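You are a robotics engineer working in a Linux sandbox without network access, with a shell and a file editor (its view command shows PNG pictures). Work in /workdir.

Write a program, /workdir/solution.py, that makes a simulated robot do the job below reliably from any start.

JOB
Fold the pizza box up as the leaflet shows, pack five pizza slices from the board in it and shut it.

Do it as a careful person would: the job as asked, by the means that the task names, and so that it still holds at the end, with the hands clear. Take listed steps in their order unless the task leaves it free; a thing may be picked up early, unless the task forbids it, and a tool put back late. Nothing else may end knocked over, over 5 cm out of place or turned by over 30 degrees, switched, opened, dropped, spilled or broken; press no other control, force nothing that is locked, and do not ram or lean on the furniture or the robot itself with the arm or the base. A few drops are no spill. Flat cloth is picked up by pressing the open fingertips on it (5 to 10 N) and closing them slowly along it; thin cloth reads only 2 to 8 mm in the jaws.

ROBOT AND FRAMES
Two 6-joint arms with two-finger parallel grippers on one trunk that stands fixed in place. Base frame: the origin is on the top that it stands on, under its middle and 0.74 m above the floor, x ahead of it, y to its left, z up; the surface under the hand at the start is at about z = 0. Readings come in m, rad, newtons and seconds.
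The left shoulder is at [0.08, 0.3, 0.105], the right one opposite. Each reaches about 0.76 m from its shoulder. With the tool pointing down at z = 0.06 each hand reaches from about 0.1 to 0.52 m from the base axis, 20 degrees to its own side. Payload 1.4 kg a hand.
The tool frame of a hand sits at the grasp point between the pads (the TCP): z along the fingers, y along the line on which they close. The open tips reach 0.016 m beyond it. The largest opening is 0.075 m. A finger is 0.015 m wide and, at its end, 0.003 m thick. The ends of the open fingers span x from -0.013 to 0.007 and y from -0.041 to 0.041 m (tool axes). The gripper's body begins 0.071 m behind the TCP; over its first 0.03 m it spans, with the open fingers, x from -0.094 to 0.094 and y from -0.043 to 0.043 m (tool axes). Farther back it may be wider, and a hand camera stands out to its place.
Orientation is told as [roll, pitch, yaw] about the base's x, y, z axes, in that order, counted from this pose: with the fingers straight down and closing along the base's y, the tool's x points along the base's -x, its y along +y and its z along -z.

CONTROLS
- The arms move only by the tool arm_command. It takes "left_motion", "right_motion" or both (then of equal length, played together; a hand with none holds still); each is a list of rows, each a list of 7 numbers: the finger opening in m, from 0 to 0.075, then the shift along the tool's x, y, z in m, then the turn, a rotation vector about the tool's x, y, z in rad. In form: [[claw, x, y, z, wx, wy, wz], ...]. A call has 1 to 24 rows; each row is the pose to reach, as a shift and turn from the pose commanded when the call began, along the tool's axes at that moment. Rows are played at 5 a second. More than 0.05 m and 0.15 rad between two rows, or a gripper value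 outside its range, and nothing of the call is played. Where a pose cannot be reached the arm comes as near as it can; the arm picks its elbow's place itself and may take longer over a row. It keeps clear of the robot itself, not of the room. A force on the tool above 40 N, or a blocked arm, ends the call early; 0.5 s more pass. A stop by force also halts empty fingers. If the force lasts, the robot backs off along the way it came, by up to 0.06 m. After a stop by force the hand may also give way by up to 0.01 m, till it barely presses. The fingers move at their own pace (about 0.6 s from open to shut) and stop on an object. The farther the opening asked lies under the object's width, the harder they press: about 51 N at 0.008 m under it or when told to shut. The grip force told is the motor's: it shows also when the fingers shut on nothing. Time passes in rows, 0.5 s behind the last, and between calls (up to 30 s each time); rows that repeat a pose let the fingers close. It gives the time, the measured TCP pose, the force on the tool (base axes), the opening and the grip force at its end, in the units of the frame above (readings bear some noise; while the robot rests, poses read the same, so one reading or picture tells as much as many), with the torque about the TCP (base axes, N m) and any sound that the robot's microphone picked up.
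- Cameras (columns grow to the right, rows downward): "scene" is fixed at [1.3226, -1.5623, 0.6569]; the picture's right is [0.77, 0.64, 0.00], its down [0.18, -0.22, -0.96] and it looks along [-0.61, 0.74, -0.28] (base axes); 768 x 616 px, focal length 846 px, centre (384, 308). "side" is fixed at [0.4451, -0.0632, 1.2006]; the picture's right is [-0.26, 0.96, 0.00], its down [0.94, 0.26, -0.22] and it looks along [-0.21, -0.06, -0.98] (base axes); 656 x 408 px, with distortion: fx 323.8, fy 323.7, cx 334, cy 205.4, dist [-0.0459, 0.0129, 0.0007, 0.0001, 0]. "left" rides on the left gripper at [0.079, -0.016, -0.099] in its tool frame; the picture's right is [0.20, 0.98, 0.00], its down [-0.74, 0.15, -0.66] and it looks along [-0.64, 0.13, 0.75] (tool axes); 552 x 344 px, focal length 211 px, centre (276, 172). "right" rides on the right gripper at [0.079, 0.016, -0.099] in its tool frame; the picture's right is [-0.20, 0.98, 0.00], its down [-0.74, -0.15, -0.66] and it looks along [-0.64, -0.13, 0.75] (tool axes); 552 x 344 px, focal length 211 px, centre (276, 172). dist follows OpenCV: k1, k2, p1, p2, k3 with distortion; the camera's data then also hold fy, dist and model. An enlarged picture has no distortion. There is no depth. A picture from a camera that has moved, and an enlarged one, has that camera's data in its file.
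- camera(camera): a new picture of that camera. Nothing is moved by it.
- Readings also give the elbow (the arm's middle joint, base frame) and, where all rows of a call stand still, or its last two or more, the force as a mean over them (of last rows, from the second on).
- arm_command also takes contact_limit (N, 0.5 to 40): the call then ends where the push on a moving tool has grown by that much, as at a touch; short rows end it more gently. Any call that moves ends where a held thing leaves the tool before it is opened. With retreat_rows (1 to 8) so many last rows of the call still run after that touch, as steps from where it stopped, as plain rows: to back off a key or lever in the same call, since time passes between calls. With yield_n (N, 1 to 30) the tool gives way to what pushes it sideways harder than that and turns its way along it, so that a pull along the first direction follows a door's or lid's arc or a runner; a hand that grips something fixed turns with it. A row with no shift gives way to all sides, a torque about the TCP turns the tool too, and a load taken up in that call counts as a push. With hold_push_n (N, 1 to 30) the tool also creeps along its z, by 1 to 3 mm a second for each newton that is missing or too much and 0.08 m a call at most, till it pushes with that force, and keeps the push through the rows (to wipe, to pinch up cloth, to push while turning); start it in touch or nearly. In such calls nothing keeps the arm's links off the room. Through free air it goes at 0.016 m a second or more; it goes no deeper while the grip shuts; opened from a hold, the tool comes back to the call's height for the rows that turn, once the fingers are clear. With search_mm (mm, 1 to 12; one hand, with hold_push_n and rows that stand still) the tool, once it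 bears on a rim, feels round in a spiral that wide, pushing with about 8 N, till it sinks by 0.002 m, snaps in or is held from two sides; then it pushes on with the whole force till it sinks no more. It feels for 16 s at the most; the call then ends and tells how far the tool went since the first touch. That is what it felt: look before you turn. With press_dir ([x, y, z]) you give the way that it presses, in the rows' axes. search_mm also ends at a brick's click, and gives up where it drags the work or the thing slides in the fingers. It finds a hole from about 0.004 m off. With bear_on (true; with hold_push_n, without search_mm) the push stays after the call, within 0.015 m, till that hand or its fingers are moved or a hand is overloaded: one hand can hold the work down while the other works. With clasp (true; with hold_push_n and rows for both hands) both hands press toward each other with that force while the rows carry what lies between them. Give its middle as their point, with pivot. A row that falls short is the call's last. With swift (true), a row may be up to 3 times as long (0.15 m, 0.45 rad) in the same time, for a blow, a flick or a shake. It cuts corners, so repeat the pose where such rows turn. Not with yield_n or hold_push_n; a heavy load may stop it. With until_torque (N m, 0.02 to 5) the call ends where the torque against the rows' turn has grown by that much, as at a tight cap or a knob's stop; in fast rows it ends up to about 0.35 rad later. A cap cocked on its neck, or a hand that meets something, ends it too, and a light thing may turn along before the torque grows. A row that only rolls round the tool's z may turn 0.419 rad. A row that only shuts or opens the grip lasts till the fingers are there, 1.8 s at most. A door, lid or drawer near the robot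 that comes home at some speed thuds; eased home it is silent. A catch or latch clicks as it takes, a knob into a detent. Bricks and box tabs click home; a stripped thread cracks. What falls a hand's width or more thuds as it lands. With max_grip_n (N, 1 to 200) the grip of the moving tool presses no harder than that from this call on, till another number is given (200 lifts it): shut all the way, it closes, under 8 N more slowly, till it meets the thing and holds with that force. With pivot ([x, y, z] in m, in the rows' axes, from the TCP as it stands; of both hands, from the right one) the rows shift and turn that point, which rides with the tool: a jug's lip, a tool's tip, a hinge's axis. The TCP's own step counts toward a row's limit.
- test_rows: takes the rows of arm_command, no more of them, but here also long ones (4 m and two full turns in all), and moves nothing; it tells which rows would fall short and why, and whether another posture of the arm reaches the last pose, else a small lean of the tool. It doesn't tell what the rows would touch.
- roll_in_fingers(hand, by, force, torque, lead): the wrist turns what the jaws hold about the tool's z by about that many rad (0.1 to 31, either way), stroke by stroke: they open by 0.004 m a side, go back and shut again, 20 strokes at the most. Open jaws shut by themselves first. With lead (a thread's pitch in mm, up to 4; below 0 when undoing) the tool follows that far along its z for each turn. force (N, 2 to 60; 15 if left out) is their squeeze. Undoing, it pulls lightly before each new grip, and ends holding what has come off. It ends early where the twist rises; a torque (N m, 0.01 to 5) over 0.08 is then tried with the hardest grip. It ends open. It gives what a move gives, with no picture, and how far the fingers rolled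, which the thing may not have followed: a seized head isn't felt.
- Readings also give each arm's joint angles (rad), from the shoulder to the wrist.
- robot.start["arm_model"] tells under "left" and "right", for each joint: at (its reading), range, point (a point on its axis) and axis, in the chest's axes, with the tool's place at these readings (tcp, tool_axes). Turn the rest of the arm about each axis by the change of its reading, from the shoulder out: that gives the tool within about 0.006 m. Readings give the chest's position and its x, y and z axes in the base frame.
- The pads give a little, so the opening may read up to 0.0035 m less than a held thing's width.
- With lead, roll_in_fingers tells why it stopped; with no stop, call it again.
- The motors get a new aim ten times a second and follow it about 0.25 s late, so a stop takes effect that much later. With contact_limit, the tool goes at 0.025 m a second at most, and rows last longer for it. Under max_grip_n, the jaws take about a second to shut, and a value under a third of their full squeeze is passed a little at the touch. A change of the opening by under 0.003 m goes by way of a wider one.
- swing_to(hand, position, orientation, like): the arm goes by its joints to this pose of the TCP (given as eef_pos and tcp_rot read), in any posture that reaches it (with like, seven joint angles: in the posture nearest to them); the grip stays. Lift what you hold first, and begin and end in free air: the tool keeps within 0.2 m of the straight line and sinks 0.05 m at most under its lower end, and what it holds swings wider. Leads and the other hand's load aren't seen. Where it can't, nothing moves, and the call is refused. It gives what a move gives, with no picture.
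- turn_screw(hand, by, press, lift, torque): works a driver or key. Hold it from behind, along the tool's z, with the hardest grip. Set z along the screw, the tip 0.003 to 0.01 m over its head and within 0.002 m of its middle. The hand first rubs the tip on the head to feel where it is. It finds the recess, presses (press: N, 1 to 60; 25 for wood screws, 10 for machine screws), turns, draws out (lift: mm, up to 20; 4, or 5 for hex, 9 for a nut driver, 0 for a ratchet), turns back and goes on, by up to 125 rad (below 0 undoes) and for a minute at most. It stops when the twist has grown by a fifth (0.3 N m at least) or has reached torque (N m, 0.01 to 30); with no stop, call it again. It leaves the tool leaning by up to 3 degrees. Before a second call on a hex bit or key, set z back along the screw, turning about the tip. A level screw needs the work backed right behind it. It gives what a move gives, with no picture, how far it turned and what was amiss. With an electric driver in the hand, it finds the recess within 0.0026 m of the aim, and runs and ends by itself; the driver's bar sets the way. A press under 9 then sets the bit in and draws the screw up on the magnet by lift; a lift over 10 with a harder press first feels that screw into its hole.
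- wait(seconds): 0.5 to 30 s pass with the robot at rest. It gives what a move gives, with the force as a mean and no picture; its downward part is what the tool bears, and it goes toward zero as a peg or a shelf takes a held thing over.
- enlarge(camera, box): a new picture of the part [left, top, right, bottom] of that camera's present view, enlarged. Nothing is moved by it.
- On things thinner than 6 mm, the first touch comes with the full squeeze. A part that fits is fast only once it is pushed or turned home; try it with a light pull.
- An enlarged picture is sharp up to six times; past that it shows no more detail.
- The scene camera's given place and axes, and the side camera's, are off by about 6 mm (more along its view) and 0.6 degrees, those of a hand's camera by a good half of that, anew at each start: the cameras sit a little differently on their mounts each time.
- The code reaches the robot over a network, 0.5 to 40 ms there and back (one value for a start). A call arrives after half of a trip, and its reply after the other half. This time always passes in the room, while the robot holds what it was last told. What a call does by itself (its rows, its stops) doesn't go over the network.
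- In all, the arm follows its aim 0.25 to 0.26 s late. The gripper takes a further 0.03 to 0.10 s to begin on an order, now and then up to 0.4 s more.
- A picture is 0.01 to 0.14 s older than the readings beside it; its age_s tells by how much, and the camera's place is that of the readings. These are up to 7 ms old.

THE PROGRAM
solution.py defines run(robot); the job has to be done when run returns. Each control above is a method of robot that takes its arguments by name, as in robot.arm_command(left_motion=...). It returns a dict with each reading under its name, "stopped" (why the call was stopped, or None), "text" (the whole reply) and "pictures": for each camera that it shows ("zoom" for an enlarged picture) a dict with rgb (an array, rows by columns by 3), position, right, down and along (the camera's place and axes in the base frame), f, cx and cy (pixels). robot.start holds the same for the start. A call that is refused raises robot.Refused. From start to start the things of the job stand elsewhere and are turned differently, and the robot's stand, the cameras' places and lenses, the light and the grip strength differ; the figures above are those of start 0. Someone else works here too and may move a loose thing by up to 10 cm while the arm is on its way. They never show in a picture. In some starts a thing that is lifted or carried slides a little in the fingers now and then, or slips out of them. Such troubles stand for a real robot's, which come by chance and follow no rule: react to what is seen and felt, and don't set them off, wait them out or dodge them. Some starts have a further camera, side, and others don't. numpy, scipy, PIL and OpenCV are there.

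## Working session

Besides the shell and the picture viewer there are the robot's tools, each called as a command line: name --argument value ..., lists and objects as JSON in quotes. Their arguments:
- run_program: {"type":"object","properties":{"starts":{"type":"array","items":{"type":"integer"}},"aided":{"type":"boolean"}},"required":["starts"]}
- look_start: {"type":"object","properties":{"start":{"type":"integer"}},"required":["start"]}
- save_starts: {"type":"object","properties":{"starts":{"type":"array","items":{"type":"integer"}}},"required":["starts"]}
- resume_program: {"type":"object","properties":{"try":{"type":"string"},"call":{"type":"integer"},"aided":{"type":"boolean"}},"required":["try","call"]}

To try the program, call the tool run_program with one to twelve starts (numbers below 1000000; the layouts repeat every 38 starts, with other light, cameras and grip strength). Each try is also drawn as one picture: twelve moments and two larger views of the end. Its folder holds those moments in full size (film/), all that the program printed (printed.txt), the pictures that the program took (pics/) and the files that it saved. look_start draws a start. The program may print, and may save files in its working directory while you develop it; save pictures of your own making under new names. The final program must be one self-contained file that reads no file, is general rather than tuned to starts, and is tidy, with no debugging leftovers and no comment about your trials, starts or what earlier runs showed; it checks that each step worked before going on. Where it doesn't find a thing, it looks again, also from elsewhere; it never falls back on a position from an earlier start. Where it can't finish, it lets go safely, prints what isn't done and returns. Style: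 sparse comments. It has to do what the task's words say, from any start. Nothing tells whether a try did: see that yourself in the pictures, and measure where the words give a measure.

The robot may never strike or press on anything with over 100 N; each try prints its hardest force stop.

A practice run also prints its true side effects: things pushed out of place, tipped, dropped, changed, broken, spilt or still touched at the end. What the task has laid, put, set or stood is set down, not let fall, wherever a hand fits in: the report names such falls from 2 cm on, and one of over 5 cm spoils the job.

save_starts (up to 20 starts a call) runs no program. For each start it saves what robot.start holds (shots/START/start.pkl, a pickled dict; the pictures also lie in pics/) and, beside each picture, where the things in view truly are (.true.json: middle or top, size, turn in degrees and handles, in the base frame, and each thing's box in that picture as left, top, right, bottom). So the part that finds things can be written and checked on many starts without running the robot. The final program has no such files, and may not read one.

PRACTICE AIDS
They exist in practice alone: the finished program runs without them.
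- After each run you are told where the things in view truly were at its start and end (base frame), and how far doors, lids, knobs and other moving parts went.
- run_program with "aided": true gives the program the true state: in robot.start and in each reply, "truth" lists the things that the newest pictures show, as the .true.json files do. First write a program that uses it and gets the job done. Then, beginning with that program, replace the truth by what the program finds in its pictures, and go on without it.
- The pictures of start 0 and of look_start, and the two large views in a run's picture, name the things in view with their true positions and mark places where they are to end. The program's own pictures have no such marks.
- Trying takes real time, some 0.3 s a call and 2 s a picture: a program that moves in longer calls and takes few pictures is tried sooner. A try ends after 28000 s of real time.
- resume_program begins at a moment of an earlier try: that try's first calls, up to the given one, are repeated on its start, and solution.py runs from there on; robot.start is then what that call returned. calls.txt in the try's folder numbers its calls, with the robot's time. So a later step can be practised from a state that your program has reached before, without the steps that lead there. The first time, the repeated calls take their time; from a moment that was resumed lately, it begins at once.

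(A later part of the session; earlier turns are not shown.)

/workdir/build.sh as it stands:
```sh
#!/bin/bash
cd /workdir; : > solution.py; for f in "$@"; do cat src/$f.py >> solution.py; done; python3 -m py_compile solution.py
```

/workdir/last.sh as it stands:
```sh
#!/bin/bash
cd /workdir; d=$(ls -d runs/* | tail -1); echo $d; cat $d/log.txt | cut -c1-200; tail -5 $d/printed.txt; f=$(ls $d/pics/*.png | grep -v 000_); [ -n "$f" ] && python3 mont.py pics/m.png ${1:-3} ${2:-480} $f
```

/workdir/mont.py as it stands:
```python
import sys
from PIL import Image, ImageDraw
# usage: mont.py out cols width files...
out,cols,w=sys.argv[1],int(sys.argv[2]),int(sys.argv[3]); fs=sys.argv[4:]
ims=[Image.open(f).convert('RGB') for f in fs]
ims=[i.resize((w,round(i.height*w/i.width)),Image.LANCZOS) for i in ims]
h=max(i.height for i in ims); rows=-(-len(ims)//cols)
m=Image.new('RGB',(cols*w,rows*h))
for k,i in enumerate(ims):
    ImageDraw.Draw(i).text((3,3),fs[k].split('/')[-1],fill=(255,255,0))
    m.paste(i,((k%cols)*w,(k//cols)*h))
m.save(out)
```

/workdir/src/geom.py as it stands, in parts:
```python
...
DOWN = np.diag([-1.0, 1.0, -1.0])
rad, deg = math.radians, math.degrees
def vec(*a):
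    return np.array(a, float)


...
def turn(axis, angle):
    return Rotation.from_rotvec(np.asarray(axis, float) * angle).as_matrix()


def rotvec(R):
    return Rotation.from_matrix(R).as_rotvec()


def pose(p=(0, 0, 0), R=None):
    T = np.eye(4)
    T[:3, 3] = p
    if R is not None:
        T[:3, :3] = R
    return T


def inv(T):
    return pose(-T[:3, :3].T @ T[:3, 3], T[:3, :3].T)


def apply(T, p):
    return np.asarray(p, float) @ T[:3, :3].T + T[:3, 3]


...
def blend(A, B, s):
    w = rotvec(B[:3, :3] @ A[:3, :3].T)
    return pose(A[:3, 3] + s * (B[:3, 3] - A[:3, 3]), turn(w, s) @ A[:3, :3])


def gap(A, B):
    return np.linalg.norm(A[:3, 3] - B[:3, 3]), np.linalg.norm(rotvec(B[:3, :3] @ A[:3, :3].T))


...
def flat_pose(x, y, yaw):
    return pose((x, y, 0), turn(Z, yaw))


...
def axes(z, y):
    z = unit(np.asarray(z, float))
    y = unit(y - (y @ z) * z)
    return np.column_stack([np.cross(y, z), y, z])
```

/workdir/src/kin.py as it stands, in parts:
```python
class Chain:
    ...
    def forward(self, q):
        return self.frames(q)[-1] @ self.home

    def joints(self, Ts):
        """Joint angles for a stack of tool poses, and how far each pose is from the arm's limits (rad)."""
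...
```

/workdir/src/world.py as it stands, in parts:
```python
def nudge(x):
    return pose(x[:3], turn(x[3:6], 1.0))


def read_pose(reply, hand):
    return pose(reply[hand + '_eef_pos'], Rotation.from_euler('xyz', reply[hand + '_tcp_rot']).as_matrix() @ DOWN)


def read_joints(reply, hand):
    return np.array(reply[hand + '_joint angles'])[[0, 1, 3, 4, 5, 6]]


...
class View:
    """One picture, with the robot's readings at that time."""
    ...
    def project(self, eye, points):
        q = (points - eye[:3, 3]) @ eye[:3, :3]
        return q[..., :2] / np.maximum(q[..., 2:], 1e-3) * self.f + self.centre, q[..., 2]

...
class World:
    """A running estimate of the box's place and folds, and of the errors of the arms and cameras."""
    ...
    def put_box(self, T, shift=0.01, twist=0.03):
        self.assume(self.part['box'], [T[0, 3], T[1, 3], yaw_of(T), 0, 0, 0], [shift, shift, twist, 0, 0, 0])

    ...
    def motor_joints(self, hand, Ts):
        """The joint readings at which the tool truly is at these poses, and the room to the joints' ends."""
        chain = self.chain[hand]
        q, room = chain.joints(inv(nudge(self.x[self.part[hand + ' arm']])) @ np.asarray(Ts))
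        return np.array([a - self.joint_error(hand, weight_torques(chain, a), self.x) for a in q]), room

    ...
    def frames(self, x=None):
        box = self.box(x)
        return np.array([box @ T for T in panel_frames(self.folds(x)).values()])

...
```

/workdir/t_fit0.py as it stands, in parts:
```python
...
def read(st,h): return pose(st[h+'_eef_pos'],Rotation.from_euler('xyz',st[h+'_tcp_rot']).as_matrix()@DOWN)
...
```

View /workdir/pics/m.png

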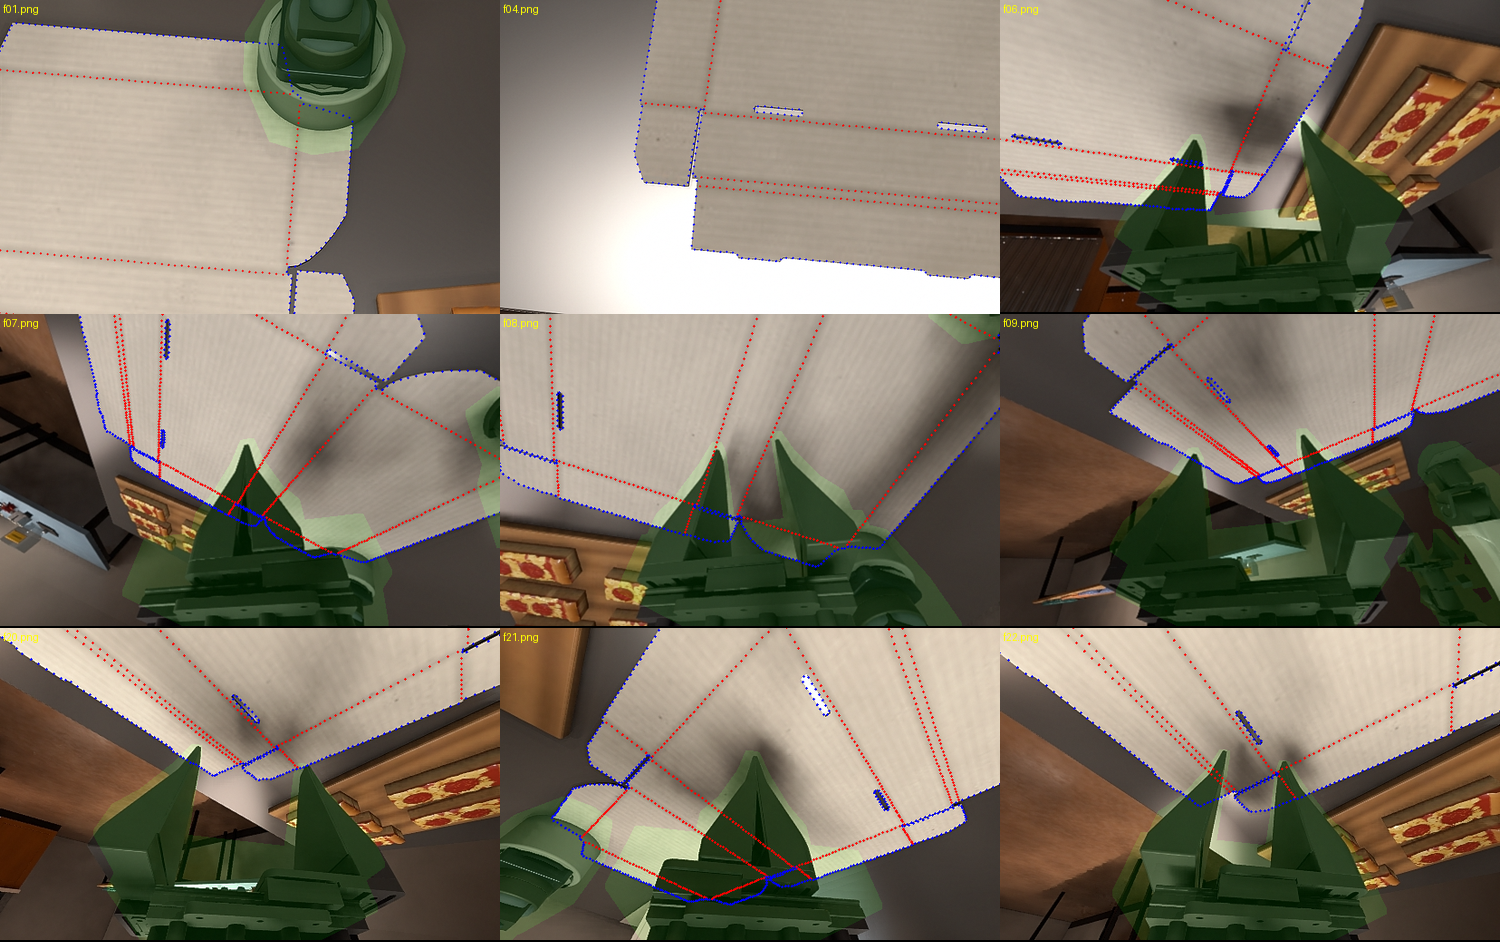

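```bash
cd /workdir && cat > src/rig.py <<'EOF'


STIFFNESS = vec(80, 80, 80, 10, 10, 10)


def tip_pose(point, R, side=0.0):
    """The tool pose that puts the fingertips' middle (or the spot `side` along the tool's y) at the point."""
    return pose(point - R @ vec(0, side, TIP), R)


class Step:
    """One aim of a hand: true tool pose, opening, and a force that it is to exert at a point."""

    def __init__(self, T, jaw=None, force=None, at=None):
        self.T, self.jaw = T, jaw
        self.wrench = np.zeros(6)
        if force is not None:
            at = apply(T, (0, 0, TIP)) if at is None else at
            self.wrench = np.r_[force, np.cross(at - T[:3, 3], force)]


class Rig:
    def __init__(self, robot):
        self.robot, self.now = robot, robot.start
        self.world = World(robot.start)
        self.command = {h: read_pose(self.now, h) for h in HANDS}
        self.aim = {h: Step(self.tool(h), min(0.075, self.now[h + '_width'])) for h in HANDS}
        self.synced = {h: False for h in HANDS}

    def call(self, name, **args):
        reply = getattr(self.robot, name)(**args)
        if 'left_eef_pos' in reply:
            self.now = reply
        return reply

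    def tool(self, hand):
        return self.world.tool(hand, self.now)

    def motor_poses(self, hand, steps):
        chain = self.world.chain[hand]
        out = []
        for step, q in zip(steps, self.world.motor_joints(hand, [s.T for s in steps])[0]):
            if step.wrench.any():
                q = q + self.jacobian(hand, q).T @ step.wrench / STIFFNESS
            out.append(chain.forward(q))
        return out

    def jacobian(self, hand, q):
        chain = self.world.chain[hand]
        F = chain.frames(q)
        tcp = (F[-1] @ chain.home)[:3, 3]
        axis = np.array([T[:3, :3] @ a for T, a in zip(F, chain.axis)])
        point = np.array([apply(T, p) for T, p in zip(F, chain.point)])
        return np.hstack([np.cross(axis, tcp - point), axis]).T

    def between(self, hand, steps, pace, twist):
        """Fills in rows between the steps, so that none is longer than pace (m) and twist (rad)."""
        out, a = [], self.aim[hand]
        for b in steps:
            jaw = a.jaw if b.jaw is None else b.jaw
            d, angle = gap(a.T, b.T)
            n = max(1, math.ceil(max(d / pace, angle / twist, np.abs(b.wrench - a.wrench)[:3].max() / 4) - 0.01))
            for s in np.arange(1, n + 1) / n:
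                row = Step(blend(a.T, b.T, s), jaw)
                row.wrench = a.wrench + s * (b.wrench - a.wrench)
                out.append(row)
            a = out[-1]
        return out

    def move(self, hand, *steps, pace=0.03, twist=0.13, rest=0, **options):
        rows = self.between(hand, [s if isinstance(s, Step) else Step(s) for s in steps], pace, twist)
        rows += rows[-1:] * rest
        aims, last = [], self.command[hand]
        for row, T in zip(rows, self.motor_poses(hand, rows)):
            d, angle = gap(last, T)
            n = max(1, math.ceil(max(d / 0.048, angle / 0.145)))
            aims += [(blend(last, T, k / n), row) for k in range(1, n + 1)]
            last = T
        for k in range(0, len(aims), 24):
            part = aims[k:k + 24]
            shifts = [inv(self.command[hand]) @ T for T, _ in part]
            motion = [[float(np.clip(row.jaw, 0, 0.075)), *D[:3, 3].tolist(), *rotvec(D[:3, :3]).tolist()]
                      for D, (_, row) in zip(shifts, part)]
            stopped = self.call('arm_command', **{hand + '_motion': motion}, **options)['stopped']
            self.command[hand], self.aim[hand] = part[-1]
            if stopped:
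                self.command[hand] = read_pose(self.now, hand)
                self.aim[hand] = Step(self.tool(hand), part[-1][1].jaw)
                self.synced[hand] = False
                return stopped

    def swing(self, hand, T):
        q = self.world.motor_joints(hand, [T])[0][0]
        M = self.world.chain[hand].forward(q)
        self.call('swing_to', hand=hand, position=M[:3, 3].tolist(), like=np.insert(q, 2, 0).tolist(),
                  orientation=Rotation.from_matrix(M[:3, :3] @ DOWN).as_euler('xyz').tolist())
        self.command[hand], self.aim[hand], self.synced[hand] = M, Step(T, self.aim[hand].jaw), True

    def view(self, camera, around=None, half=0.3):
        if around is None:
            return View(camera, self.call('camera', camera=camera)['pictures'][camera], self.now)
        whole = View(camera, self.robot.start['pictures'][camera], self.now)
        centre, depth = whole.project(self.world.eye(whole), np.asarray(around, float))
        size = np.minimum(whole.size, whole.size / whole.size[0] * 2 * half * whole.f / depth)
        corner = np.clip(centre - size / 2, 0, whole.size - size)
        box = [int(a) for a in (*corner, *(corner + size))]
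        return View(camera, self.call('enlarge', camera=camera, box=box)['pictures']['zoom'], self.now)
EOF
cat > src/dev.py <<'EOF'


import pickle
LOG = open('log.txt', 'w')
np.set_printoptions(suppress=True, precision=1, linewidth=200)
SHORT = {'front wall': 'front', 'wall top': 'rim', 'inner wall': 'inner', 'back wall': 'back', 'lid': 'lid', 'lid flap': 'flap',
         'left side': 'side-', 'right side': 'side+', 'left front ear': 'ear-', 'right front ear': 'ear+',
         'left back ear': 'heel-', 'right back ear': 'heel+', 'left lid wing': 'wing-', 'right lid wing': 'wing+'}
TRUTH = dict(folds={}, seen=set(), box=None, slices=[], board=None)
RECORD = []


def log(*a):
    print(*a, file=LOG, flush=True)


def note(reply):
    if not reply.get('truth'):
        return
    TRUTH['seen'] = set()
    TRUTH['slices'] = []
    for t in reply['truth']:
        n = t['name'].replace('pizza box ', '')
        if n in SHORT:
            TRUTH['folds'][SHORT[n]] = t['now']; TRUTH['seen'].add(SHORT[n])
        elif n == 'pizza box':
            TRUTH['box'] = t
        elif n == 'pizza slice':
            TRUTH['slices'].append(t)
        elif n == 'board':
            TRUTH['board'] = t


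_call = Rig.call


def _logged(self, name, **args):
    r = _call(self, name, **args)
    note(r)
    if 'left_eef_pos' in r:
        RECORD.append(dict(name=name, args=args, reply={k: v for k, v in r.items() if k not in ('pictures', 'text')}))
    if r.get('stopped'):
        log('   stopped:', r['stopped'][:110])
    for k in r:
        if 'sound' in k or 'heard' in k or 'micro' in k:
            log('   SOUND', k, r[k])
    return r


Rig.call = _logged


def true_box():
    b = TRUTH['box']
    return flat_pose(b['centre'][0], b['centre'][1], rad(b['yaw'] - 90))


def show(g, h, tag=''):
    b = TRUTH['box']
    T = g.tool(h); B = g.world.box()
    w = g.now[h + '_width']
    tips = [apply(inv(B) @ T, (0, s * w / 2, TIP)) * 1000 for s in (1, -1)]
    e = np.degrees(rotvec(T[:3, :3] @ g.aim[h].T[:3, :3].T))
    ang = ' '.join(f"{k}={v:.0f}{'' if k in TRUTH['seen'] else '?'}" for k, v in sorted(TRUTH['folds'].items()) if abs(v) > 0.5)
    log(f"{tag} {h[0]} tips={tips[0]}{tips[1] if w > 0.002 else ''} rerr={e} F={g.now[h+'_force']} g={g.now[h+'_gripper_force']:.0f}" + (f" box={b['centre']} {b['yaw']:.0f} t{b['tilt']} {ang}" if b else ''))


def calibrate0(g, h, spots):
    w = g.world
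    for p, yaw, lean in spots:
        p = apply(w.box(), p)
        d = p[:2] - w.chain[h].base
        a = math.atan2(d[1], d[0])
        R = turn(Z, a) @ turn(Y, -rad(lean[0])) @ turn(X, rad(lean[1])) @ turn(Z, rad(yaw)) @ DOWN
        g.swing(h, tip_pose(p, R)); g.move(h, g.aim[h].T, rest=1)
        v = g.view(h); s = w.fit([v])
        log('cal', h, round(s, 2), w.x[:3] * [1e3, 1e3, 57.3], w.x[w.part[h]][:3] * 1e3)


def save(g, name='state.pkl'):
    pickle.dump(dict(x=g.world.x, P=g.world.P, command=g.command, aim={h: (a.T, a.jaw, a.wrench) for h, a in g.aim.items()}, truth=TRUTH, record=RECORD,
                     start={k: v for k, v in g.robot.start.items()}), open(name, 'wb'))
EOF
cat > src/e4.py <<'EOF'


def pry(g, h, H, out, L, a, flip, phis, N=12, grip=6, pitch=0):
    along = np.cross(Z, out)
    R0 = turn(out, rad(pitch)) @ axes(-Z, flip * out)
    A = H - a * out + THICK * Z
    span = L + a
    def at(phi, w, lift=0.0, force=0):
        R = turn(along, -phi) @ R0
        return Step(tip_pose(A + lift * Z, R, -flip * w / 2), w, -force * Z, A)
    w0 = min(0.075, span + 0.008)
    phi0 = -math.asin(THICK / w0) - 0.01
    g.swing(h, at(phi0, w0, 0.06).T)
    g.move(h, at(phi0, w0, 0.01), rest=2); show(g, h, 'hover')
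    g.world.fit([g.view(h)])
    g.move(h, at(phi0, w0, 0.0), at(phi0, w0, 0, N), pace=0.004, rest=1); show(g, h, 'down')
    s = at(phi0, span, 0, N); s.jaw = 0
    g.move(h, s, pace=0.002, rest=3, max_grip_n=grip); show(g, h, 'shut')
    g.view('scene', A + 0.03 * out, 0.1)
    for phi in phis:
        phi = rad(phi)
        w = a * math.cos(phi) + math.sqrt(L * L - (a * math.sin(phi)) ** 2)
        s = at(phi, w, 0, N); s.jaw = 0
        g.move(h, s, twist=0.05); show(g, h, f'roll{deg(phi):.0f}')
    g.view('scene', A + 0.03 * out, 0.12)
    return at


def run(robot):
    g = Rig(robot); note(robot.start)
    w = g.world
    w.put_box(true_box())
    g.swing('left', pose((0.12, 0.55, 0.15), turn(Z, 1.2) @ DOWN))
    calibrate0(g, 'right', [((0.05, -0.1, 0.09), 0, (10, 0)), ((0.08, 0.0, 0.08), 80, (10, 0)), ((0.0, -0.1, 0.08), -80, (0, 20)),
                            ((0.1, 0.1, 0.08), 0, (25, 0)), ((-0.02, -0.12, 0.08), 20, (-10, -25))])
    B = w.box(); U, V = B[:3, 0], B[:3, 1]
    h = 'right'
    at = pry(g, h, apply(B, (0, -0.1265, 0)), -V, 0.0492, 0.014, -1, (5, 10, 20, 30, 40, 50))
    s = at(rad(50), 0.075, 0, 12)
    g.move(h, s, rest=2); show(g, h, 'open')
    g.view('scene', apply(B, (0, -0.13, 0.02)), 0.12)
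    g.move(h, at(rad(50), 0.075, 0.01), at(rad(20), 0.075, 0.08)); show(g, h, 'off')
    g.view('scene', apply(B, (0, -0.13, 0.02)), 0.2)
    g.call('wait', seconds=20); show(g, h, 'wait')
    save(g)
EOF
./build.sh geom kin card body world rig dbg dev e4
```

```text
(no output)
```

run_program --starts '[1]' --aided true

```text
start 1: the program ran to its end; ended at 51 s after 34 calls; force stops 0; side effects: none; picture: runs/007_start1/film.png
truly, at the start (base frame, m): pizza box middle [0.298, -0.133, 0.002], turned 91.0 degrees; pizza slice middle [0.358, 0.288, 0.022], turned 102.0 degrees; pizza box inside top [0.297, -0.133, 0.003], turned 91.0 degrees; pizza slice middle [0.39, 0.138, 0.022], turned 103.0 degrees; pizza slice middle [0.227, 0.217, 0.022], turned 104.0 degrees; pizza slice middle [0.241, 0.136, 0.022], turned 97.0 degrees; pizza slice middle [0.377, 0.214, 0.022], turned 99.0 degrees; pizza box left front ear middle [0.405, -0.283, 0.002], turned to -0.0 degrees (shut 90.0, open 0.0); pizza box left side middle [0.3, -0.284, 0.002], turned to 0.0 degrees (shut 90.0, open 0.0); board middle [0.303, 0.199, 0.006], turned 101.0 degrees; pizza box front wall middle [0.402, -0.132, 0.002], turned to -0.0 degrees (shut 90.0, open 0.0); pizza box wall top middle [0.43, -0.132, 0.002], turned to -0.0 degrees (shut 90.0, open 0.0); pizza box inner wall middle [0.457, -0.132, 0.002], turned to -0.0 degrees (shut 90.0, open 0.0); pizza box left back ear middle [0.197, -0.285, 0.002], turned to 0.0 degrees (shut 90.0, open 0.0); pizza box back wall middle [0.195, -0.134, 0.002], turned to -0.0 degrees (shut 90.0, open 0.0); pizza box right front ear middle [0.402, 0.019, 0.002], turned to -0.0 degrees (shut 90.0, open 0.0)
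truly, at the end (base frame, m): pizza box middle [0.3, -0.139, 0.002], turned 90.0 degrees; pizza slice middle [0.358, 0.288, 0.022], turned 102.0 degrees; pizza box inside top [0.298, -0.139, 0.003], turned 90.0 degrees; pizza slice middle [0.39, 0.138, 0.022], turned 103.0 degrees; pizza slice middle [0.227, 0.217, 0.022], turned 104.0 degrees; pizza slice middle [0.241, 0.136, 0.022], turned 97.0 degrees; pizza slice middle [0.377, 0.214, 0.022], turned 99.0 degrees; pizza box left side middle [0.3, -0.29, 0.002], turned to 0.1 degrees (shut 90.0, open 0.0); pizza box left back ear middle [0.197, -0.29, 0.002], turned to 0.2 degrees (shut 90.0, open 0.0); pizza box left front ear middle [0.405, -0.29, 0.002], turned to 0.0 degrees (shut 90.0, open 0.0); pizza box back wall middle [0.196, -0.139, 0.002], turned to 0.0 degrees (shut 90.0, open 0.0); pizza box front wall middle [0.404, -0.139, 0.002], turned to 0.0 degrees (shut 90.0, open 0.0); pizza box wall top middle [0.432, -0.139, 0.002], turned to -0.0 degrees (shut 90.0, open 0.0); pizza box left lid wing middle [0.095, -0.28, 0.002], turned to 0.1 degrees (shut 90.0, open 0.0); pizza box inner wall middle [0.459, -0.139, 0.002], turned to -0.0 degrees (shut 90.0, open 0.0); pizza box lid middle [0.098, -0.14, 0.002], turned to -0.0 degrees (shut 90.0, open 0.0)
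truly, parts that move: pizza box left front ear turns from 90 (shut) to 0 (open) degrees: -0 at the start, -0 to -0 on the way, 0 at the end; pizza box left side turns from 90 (shut) to 0 (open) degrees: 0 at the start, 0 to 0.1 on the way, 0.1 at the end; pizza box front wall turns from 90 (shut) to 0 (open) degrees: -0 at the start, -0 to 0.1 on the way, 0 at the end; pizza box wall top turns from 90 (shut) to 0 (open) degrees: -0 at the start, -0 to -0 on the way, -0 at the end; pizza box inner wall turns from 90 (shut) to 0 (open) degrees: -0 at the start, -0 to -0 on the way, -0 at the end; pizza box left back ear turns from 90 (shut) to 0 (open) degrees: 0 at the start, 0 to 0.2 on the way, 0.2 at the end; pizza box back wall turns from 90 (shut) to 0 (open) degrees: -0 at the start, -0 to 0.1 on the way, 0 at the end; pizza box right front ear turns from 90 (shut) to 0 (open) degrees: -0 at the start, -0 to -0 on the way, -0 at the end
```

```bash
cd /workdir; sed -i 's/ls \$d\/pics\/\*.png | grep -v 000_/ls $d\/pics\/*.png | grep -v 000_ | grep "${3:-zoom}" | tail -${4:-12}/' last.sh; ./last.sh 4 400
```

```text
runs/007_start1
cal right 0.81 [ 305.7 -133.     0.8] [-0.  -0.8 -0.3]
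cal right 0.72 [ 308.2 -129.6    0.7] [ 1.1 -0.1  0.7]
cal right 0.81 [ 308.2 -129.9    1. ] [1.8 0.4 0.6]
cal right 0.67 [ 307.2 -130.1    0.9] [1.4 0.9 0.5]
cal right 0.64 [ 307.  -129.4    0.9] [ 1.6 -0.   1.1]
hover r tips=[  -0.5 -114.4   12.5][  -0.1 -185.3    9.4] rerr=[-0.5  0.   0.3] F=[-0.4, -0.5, 0.9] g=0 box=[0.298, -0.133, 0.002] 91 t0 
down r tips=[  -3.9 -116.1   -3. ][  -3.7 -186.7   -5.4] rerr=[-1.   1.1  0.2] F=[2.7, 4.8, 32.1] g=0 box=[0.298, -0.133, 0.002] 91 t0 
shut r tips=[  -4.3 -115.8   -2.9][  -3.7 -184.5   -5.2] rerr=[-1.1  1.1  0.6] F=[5.0, -3.9, 32.7] g=5 box=[0.299, -0.135, 0.002] 91 t0 
roll5 r tips=[  -3.5 -115.7   -2.1][  -2.8 -167.8    1.5] rerr=[1.1 1.3 0.7] F=[3.3, -0.7, 29.2] g=0 box=[0.299, -0.135, 0.002] 91 t0 
roll10 r tips=[  -3.2 -116.8   -2.3][  -3.1 -153.     2.3] rerr=[2.8 1.1 0.1] F=[0.9, 1.3, 27.3] g=0 box=[0.299, -0.135, 0.002] 91 t0 
roll20 r tips=[  -1.8 -120.     0.2][  -1.9 -134.     4.1] rerr=[ 4.3  1.  -0.5] F=[1.8, 6.1, 25.1] g=0 box=[0.299, -0.137, 0.002] 90 t0 
roll30 r tips=[   0.5 -122.5    1.4] rerr=[ 4.9  0.2 -1. ] F=[-1.4, 5.6, 16.9] g=4 box=[0.3, -0.142, 0.002] 90 t0 
roll40 r tips=[   0.5 -121.5    1.2] rerr=[ 4.3 -0.3 -1.4] F=[-2.3, 0.7, 9.7] g=4 box=[0.3, -0.142, 0.002] 90 t0 
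roll50 r tips=[  -0.  -119.5    1.2] rerr=[ 4.1 -0.6 -1.9] F=[-3.0, -2.4, 7.0] g=4 box=[0.3, -0.142, 0.002] 90 t0 
open r tips=[  -1.  -119.     0.6][   1.1 -163.7   59.1] rerr=[-2.6  1.2  1. ] F=[0.0, -2.0, 16.3] g=0 box=[0.3, -0.142, 0.002] 90 t0 
off r tips=[   1.3 -117.    81.1][  -0.  -186.5  108.8] rerr=[-1.7 -0.6 -0.8] F=[0.4, -0.1, -1.6] g=0 box=[0.3, -0.139, 0.002] 90 t0 
wait r tips=[   0.9 -113.8   82.5][   0.6 -184.   108.7] rerr=[-0.5 -0.3 -0.1] F=[0.0, 0.5, -0.2] g=0 box=[0.3, -0.139, 0.002] 90 t0 
```

View /workdir/pics/m.png

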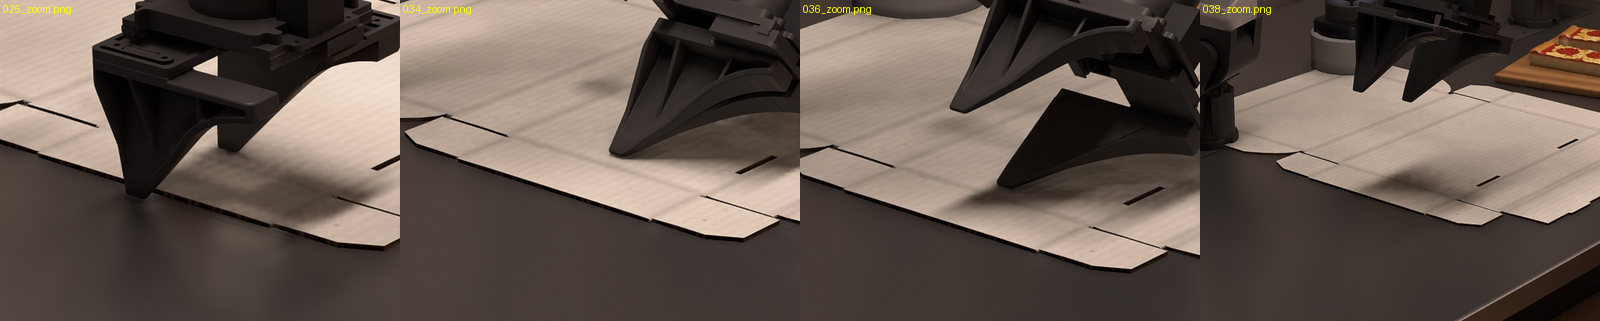

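```bash
cd /workdir && cat > t_k.py <<'EOF'
exec(''.join(open(f'src/{n}.py').read() for n in ('geom','kin','card','body','world','rig')))
import pickle,sys
np.set_printoptions(precision=2,suppress=True,linewidth=200)
S=pickle.load(open(sys.argv[1]+'/state.pkl','rb'))
class R: start=S['start']
g=Rig(R); h=sys.argv[2] if len(sys.argv)>2 else 'right'; c=g.world.chain[h]; cmd=g.command[h]
for r in S['record']:
    a=r['args']; rp=r['reply']
    if r['name']=='swing_to' and a['hand']==h: cmd=pose(a['position'],Rotation.from_euler('xyz',a['orientation']).as_matrix()@DOWN)
    elif h+'_motion' in a:
        m=a[h+'_motion'][-1]; cmd=cmd@nudge(np.array(m[1:]))
        if rp['stopped']: cmd=read_pose(rp,h); continue
        q=read_joints(rp,h); dq=q-c.joints([cmd])[0][0]
        tau=g.jacobian(h,q).T@np.r_[rp[h+'_force'],rp[h+'_torque']]
        print('dq',np.degrees(dq),'tau',tau,'K',np.where(abs(dq)>0.004,tau/dq,0).round(0))
EOF
python3 t_k.py runs/007_start1
```

```text
dq [ 0.01  0.21 -0.1   0.47 -0.5   0.1 ] tau [-0.24 -0.23 -0.93 -0.63  0.11 -0.05] K [  0.   0.   0. -76. -12.   0.]
dq [-0.04 -0.35  0.28 -0.24 -0.51  0.64] tau [-0.05  0.18  0.91  0.7  -0.11  0.12] K [   0.  -30.  184. -169.   12.   11.]
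dq [ 0.09  0.15 -0.15 -0.47  0.74 -0.26] tau [-0.27 -0.08 -0.67 -0.51  0.07  0.04] K [ 0.  0.  0. 63.  5. -9.]
dq [ 0.06 -0.08  0.17  0.35 -0.51  0.36] tau [ 0.46  0.23  0.85  0.68 -0.24  0.09] K [  0.   0.   0. 111.  26.  14.]
dq [ 0.02  0.19  0.13 -0.58 -0.72  0.31] tau [ 0.09  0.02 -0.41 -0.39 -0.03  0.01] K [ 0.  0.  0. 38.  2.  2.]
dq [ 0.08  0.01  0.07  0.18  0.62 -0.35] tau [-0.12 -0.14  0.01  0.18  0.11 -0.01] K [ 0.  0.  0.  0. 10.  2.]
dq [ 0.09 -0.97 -1.07  4.29 -1.77 -0.35] tau [ 1.36 -7.43 -6.36  1.21 -0.26 -0.02] K [  0. 439. 341.  16.   8.   3.]
dq [-0.39 -1.09 -0.91  4.01 -1.42 -1.1 ] tau [-1.06 -7.75 -7.13  0.78 -0.07 -0.18] K [156. 409. 451.  11.   3.   9.]
dq [-0.13 -0.84 -1.07  3.91 -2.24 -1.4 ] tau [-0.28 -6.92 -6.02  0.96 -0.3  -0.2 ] K [  0. 470. 322.  14.   8.   8.]
dq [-0.07 -1.07 -0.53  3.28 -3.12 -1.08] tau [ 0.17 -6.31 -4.93  1.4  -0.32 -0.08] K [  0. 336. 536.  24.   6.   4.]
dq [ 0.11 -0.89 -0.78  3.29 -2.79 -1.03] tau [ 1.52 -6.13 -5.16  0.94 -0.17 -0.17] K [  0. 395. 380.  16.   4.  10.]
dq [ 0.18 -0.82 -0.16  2.93 -1.48 -1.55] tau [ 1.48 -3.95 -2.58  1.33 -0.05 -0.14] K [  0. 275.   0.  26.   2.   5.]
dq [ 0.05 -0.72  0.14  3.87  0.4  -1.86] tau [ 0.31 -1.99 -0.43  1.51  0.32 -0.28] K [  0. 158.   0.  22.  47.   8.]
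dq [-0.05 -0.51  0.19  5.29  1.35 -2.38] tau [-0.42 -1.21  0.67  1.69  0.4  -0.32] K [  0. 135.   0.  18.  17.   8.]
dq [ 0.16 -0.18 -0.74 10.54  6.65 -2.34] tau [-0.52 -3.66 -1.07  2.39  1.38 -0.49] K [ 0.  0. 83. 13. 12. 12.]
dq [ 0.11  0.12  0.34 -0.07  1.74  1.12] tau [-0.04  0.36  0.2  -0.2  -0.04  0.03] K [ 0.  0. 33.  0. -1.  2.]
```

```bash
cd /workdir && sed -i 's/^STIFFNESS = .*/STIFFNESS = vec(200, 220, 220, 12, 11, 10)/' src/rig.py && cat > src/e4.py <<'EOF'


def pry(g, h, H, out, L, a, flip, phis, N=12, grip=6, pitch=0):
    along = np.cross(Z, out)
    R0 = turn(out, rad(pitch)) @ axes(-Z, flip * out)
    A = H - a * out + THICK * Z
    span = L + a
    dz = 0
    def at(phi, w, lift=0.0, force=0):
        R = turn(along, -phi) @ R0
        return Step(tip_pose(A + (lift + dz) * Z, R, -flip * w / 2), w, -force * Z, A)
    w0 = min(0.075, span + 0.005)
    phi0 = -math.asin(THICK / w0) - 0.005
    g.swing(h, at(phi0, w0, 0.06).T)
    g.move(h, at(phi0, w0, 0.008), rest=2); show(g, h, 'hover')
    g.world.fit([g.view(h)])
    for k in range(4):
        g.move(h, at(phi0, w0, 0, 5), pace=0.004, rest=1); show(g, h, 'down')
        f = g.now[h + '_force'][2]
        if 3 < f < 7: break
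        dz += np.clip((f - 5) / 3000, -0.0015, 0.003)
    log('dz', dz)
    s = at(phi0, span, 0, 5); s.jaw = 0
    g.move(h, s, pace=0.002, rest=3, max_grip_n=grip); show(g, h, 'shut')
    s = at(phi0, span, 0, N); s.jaw = 0
    g.move(h, s); show(g, h, 'press')
    g.view('scene', A + 0.03 * out, 0.1)
    for phi in phis:
        phi = rad(phi)
        w = a * math.cos(phi) + math.sqrt(L * L - (a * math.sin(phi)) ** 2)
        s = at(phi, w, 0, N); s.jaw = 0
        g.move(h, s, twist=0.05); show(g, h, f'roll{deg(phi):.0f}')
    g.view('scene', A + 0.03 * out, 0.12)
    return at


def run(robot):
    g = Rig(robot); note(robot.start)
    w = g.world
    w.put_box(true_box())
    g.swing('left', pose((0.12, 0.55, 0.15), turn(Z, 1.2) @ DOWN))
    calibrate0(g, 'right', [((0.05, -0.1, 0.09), 0, (10, 0)), ((0.08, 0.0, 0.08), 80, (10, 0)), ((0.0, -0.1, 0.08), -80, (0, 20)),
                            ((0.1, 0.1, 0.08), 0, (25, 0)), ((-0.02, -0.12, 0.08), 20, (-10, -25))])
    B = w.box(); U, V = B[:3, 0], B[:3, 1]
    h = 'right'
    at = pry(g, h, apply(B, (0, -0.1265, 0)), -V, 0.0492, 0.014, -1, (0, 5, 10, 20, 30, 40, 50), N=14, grip=7)
    s = at(rad(50), 0.075, 0, 12)
    g.move(h, s, rest=2); show(g, h, 'open')
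    g.view('scene', apply(B, (0, -0.13, 0.02)), 0.12)
    g.move(h, at(rad(50), 0.075, 0.01), at(rad(20), 0.075, 0.08)); show(g, h, 'off')
    g.view('scene', apply(B, (0, -0.13, 0.02)), 0.2)
    g.call('wait', seconds=20); show(g, h, 'wait')
    save(g)
EOF
./build.sh geom kin card body world rig dbg dev e4
```

```text
(no output)
```

run_program --starts '[1]' --aided true

```text
start 1: the program ran to its end; ended at 55 s after 37 calls; force stops 0; side effects: none; picture: runs/008_start1/film.png
truly, at the start (base frame, m): pizza box middle [0.298, -0.133, 0.002], turned 91.0 degrees; pizza slice middle [0.358, 0.288, 0.022], turned 102.0 degrees; pizza box inside top [0.297, -0.133, 0.003], turned 91.0 degrees; pizza slice middle [0.39, 0.138, 0.022], turned 103.0 degrees; pizza slice middle [0.227, 0.217, 0.022], turned 104.0 degrees; pizza slice middle [0.241, 0.136, 0.022], turned 97.0 degrees; pizza slice middle [0.377, 0.214, 0.022], turned 99.0 degrees; pizza box left front ear middle [0.405, -0.283, 0.002], turned to -0.0 degrees (shut 90.0, open 0.0); pizza box left side middle [0.3, -0.284, 0.002], turned to 0.0 degrees (shut 90.0, open 0.0); board middle [0.303, 0.199, 0.006], turned 101.0 degrees; pizza box front wall middle [0.402, -0.132, 0.002], turned to -0.0 degrees (shut 90.0, open 0.0); pizza box wall top middle [0.43, -0.132, 0.002], turned to -0.0 degrees (shut 90.0, open 0.0); pizza box inner wall middle [0.457, -0.132, 0.002], turned to -0.0 degrees (shut 90.0, open 0.0); pizza box left back ear middle [0.197, -0.285, 0.002], turned to 0.0 degrees (shut 90.0, open 0.0); pizza box back wall middle [0.195, -0.134, 0.002], turned to -0.0 degrees (shut 90.0, open 0.0); pizza box right front ear middle [0.402, 0.019, 0.002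], turned to -0.0 degrees (shut 90.0, open 0.0)
truly, at the end (base frame, m): pizza box middle [0.301, -0.133, 0.002], turned 91.0 degrees; pizza slice middle [0.358, 0.288, 0.022], turned 102.0 degrees; pizza box inside top [0.299, -0.133, 0.003], turned 91.0 degrees; pizza slice middle [0.39, 0.138, 0.022], turned 103.0 degrees; pizza slice middle [0.227, 0.217, 0.022], turned 104.0 degrees; pizza slice middle [0.241, 0.136, 0.022], turned 97.0 degrees; pizza slice middle [0.377, 0.214, 0.022], turned 99.0 degrees; pizza box left side middle [0.303, -0.284, 0.002], turned to 0.1 degrees (shut 90.0, open 0.0); pizza box left back ear middle [0.2, -0.285, 0.002], turned to 0.1 degrees (shut 90.0, open 0.0); pizza box left front ear middle [0.408, -0.282, 0.002], turned to -0.0 degrees (shut 90.0, open 0.0); pizza box back wall middle [0.197, -0.134, 0.002], turned to 0.0 degrees (shut 90.0, open 0.0); pizza box front wall middle [0.404, -0.131, 0.002], turned to 0.0 degrees (shut 90.0, open 0.0); pizza box wall top middle [0.432, -0.13, 0.002], turned to 0.0 degrees (shut 90.0, open 0.0); pizza box left lid wing middle [0.097, -0.277, 0.002], turned to 0.0 degrees (shut 90.0, open 0.0); pizza box inner wall middle [0.459, -0.13, 0.002], turned to 0.0 degrees (shut 90.0, open 0.0); pizza box lid middle [0.098, -0.136, 0.002], turned to -0.0 degrees (shut 90.0, open 0.0)
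truly, parts that move: pizza box left front ear turns from 90 (shut) to 0 (open) degrees: -0 at the start, -0 to -0 on the way, -0 at the end; pizza box left side turns from 90 (shut) to 0 (open) degrees: 0 at the start, 0 to 3.2 on the way, 0.1 at the end; pizza box front wall turns from 90 (shut) to 0 (open) degrees: -0 at the start, -0 to -0 on the way, 0 at the end; pizza box wall top turns from 90 (shut) to 0 (open) degrees: -0 at the start, -0 to -0 on the way, 0 at the end; pizza box inner wall turns from 90 (shut) to 0 (open) degrees: -0 at the start, -0 to -0 on the way, 0 at the end; pizza box left back ear turns from 90 (shut) to 0 (open) degrees: 0 at the start, 0 to 0.1 on the way, 0.1 at the end; pizza box back wall turns from 90 (shut) to 0 (open) degrees: -0 at the start, -0 to 0.1 on the way, 0 at the end; pizza box right front ear turns from 90 (shut) to 0 (open) degrees: -0 at the start, -0 to -0 on the way, -0 at the end
```

```bash
cd /workdir; ./last.sh 4 400 | tail -n +7
```

```text
hover r tips=[   0.3 -114.6   10.9][   0.7 -182.5    7.9] rerr=[-0.3 -0.1  0.3] F=[0.3, -0.2, 0.8] g=0 box=[0.298, -0.133, 0.002] 91 t0 
down r tips=[   0.4 -114.1    2. ][   0.8 -181.9   -0.6] rerr=[-0.6 -0.2  0.4] F=[-0.5, 0.4, 9.0] g=0 box=[0.298, -0.133, 0.002] 91 t0 
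down r tips=[   0.6 -114.4    2.2][   0.9 -182.2   -0.4] rerr=[-0.6 -0.2  0.3] F=[-0.9, 0.2, 5.8] g=0 box=[0.298, -0.133, 0.002] 91 t0 
dz 0.0013333333333333333
shut r tips=[   0.6 -116.7    2.3][   0.9 -176.4   -0. ] rerr=[-0.6 -0.2  0.3] F=[-1.1, -2.8, 4.5] g=5 box=[0.299, -0.135, 0.002] 91 t0 
press r tips=[   0.6 -117.5    1.4][   0.7 -177.2   -0.8] rerr=[-0.8 -0.1  0.2] F=[-0.1, -0.1, 15.6] g=6 box=[0.299, -0.135, 0.002] 91 t0 
roll0 r tips=[   0.7 -116.4    1.6][   0.9 -176.5    1.9] rerr=[-0.3 -0.2  0.2] F=[0.1, -2.5, 16.9] g=5 box=[0.299, -0.135, 0.002] 91 t0 side-=3
roll5 r tips=[   1.6 -120.3    1.9][   1.5 -164.2    5.4] rerr=[ 0.5 -0.2 -0.1] F=[-1.7, -1.0, 13.6] g=0 box=[0.299, -0.135, 0.002] 90 t0 
roll10 r tips=[   2.6 -123.1    2.3][   2.5 -152.4    6.5] rerr=[ 1.8 -0.4 -0.1] F=[-3.2, 2.0, 6.5] g=0 box=[0.3, -0.138, 0.002] 90 t0 
roll20 r tips=[   9.8 -130.6    3.7] rerr=[ 3.  -2.2 -1.2] F=[0.3, -0.4, 0.6] g=20 box=[0.303, -0.142, 0.002] 90 t0 
roll30 r tips=[  14.  -122.1    3.3] rerr=[ 4.9 -3.5 -1.4] F=[-1.9, -2.6, 0.5] g=25 box=[0.303, -0.139, 0.002] 91 t0 
roll40 r tips=[  13.4 -117.8    2.7] rerr=[ 5.5 -3.8 -1.5] F=[-1.5, -3.1, 3.0] g=26 box=[0.302, -0.136, 0.002] 91 t0 
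roll50 r tips=[  12.5 -114.7    2.1] rerr=[ 5.5 -4.4 -1.7] F=[-0.1, -3.8, 4.8] g=25 box=[0.301, -0.134, 0.002] 91 t0 
open r tips=[  11.9 -113.5    1.7][   9.6 -160.2   58.9] rerr=[-0.7 -3.2  1. ] F=[4.6, 2.0, 15.4] g=0 box=[0.301, -0.134, 0.002] 91 t0 
off r tips=[   1.1 -115.7   83.5][  -0.2 -185.4  111.1] rerr=[-1.6 -0.5 -0.8] F=[-0.3, 1.1, -1.3] g=0 box=[0.301, -0.133, 0.002] 91 t0 
wait r tips=[   0.5 -112.9   84.1][   0.1 -183.   110.6] rerr=[-0.7 -0.3 -0.1] F=[1.1, 0.9, 0.6] g=0 box=[0.301, -0.133, 0.002] 91 t0 
```

View /workdir/pics/m.png

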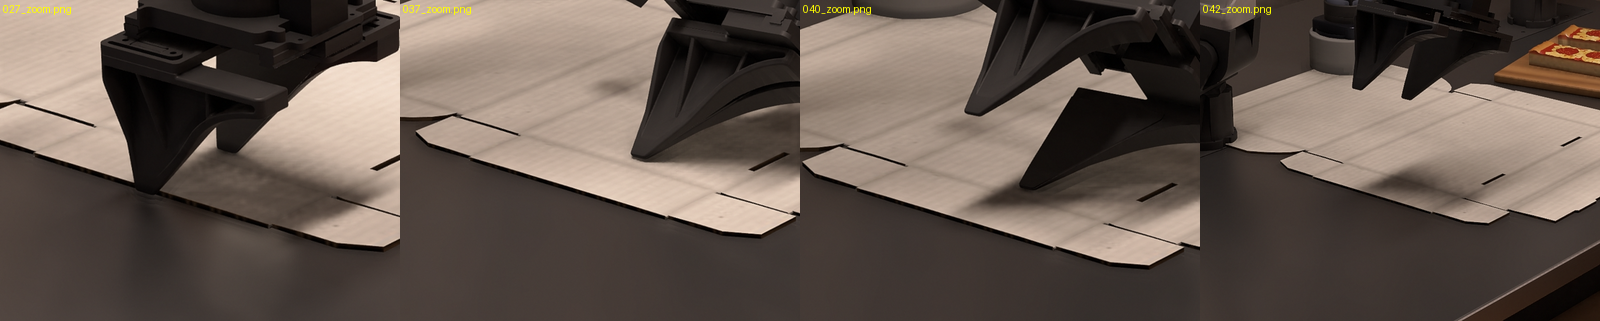

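```bash
cd /workdir; ls; ls src runs; wc -l src/*; cat build.sh last.sh
```

```text
__pycache__
build.sh
last.sh
mont.py
pics
runs
shots
solution.py
src
start0
t_err.py
t_fit0.py
t_fit1.py
t_k.py
t_kin.py
t_rect.py
runs:
002_start0
003_start4
004_start1
005_start1
006_start1
007_start1
008_start1

src:
arm0.py
body.py
card.py
dbg.py
dev.py
e1.py
e2.py
e3.py
e4.py
geom.py
kin.py
rig.py
world.py
  100 src/arm0.py
   33 src/body.py
   82 src/card.py
   10 src/dbg.py
   82 src/dev.py
   34 src/e1.py
   39 src/e2.py
   36 src/e3.py
   53 src/e4.py
   78 src/geom.py
   75 src/kin.py
  107 src/rig.py
  303 src/world.py
 1032 total
#!/bin/bash
cd /workdir; : > solution.py; for f in "$@"; do cat src/$f.py >> solution.py; done; python3 -m py_compile solution.py
#!/bin/bash
cd /workdir; d=$(ls -d runs/* | tail -1); echo $d; cat $d/log.txt | cut -c1-200; tail -5 $d/printed.txt; f=$(ls $d/pics/*.png | grep -v 000_ | grep "${3:-zoom}" | tail -${4:-12}); [ -n "$f" ] && python3 mont.py pics/m.png ${1:-3} ${2:-480} $f
```

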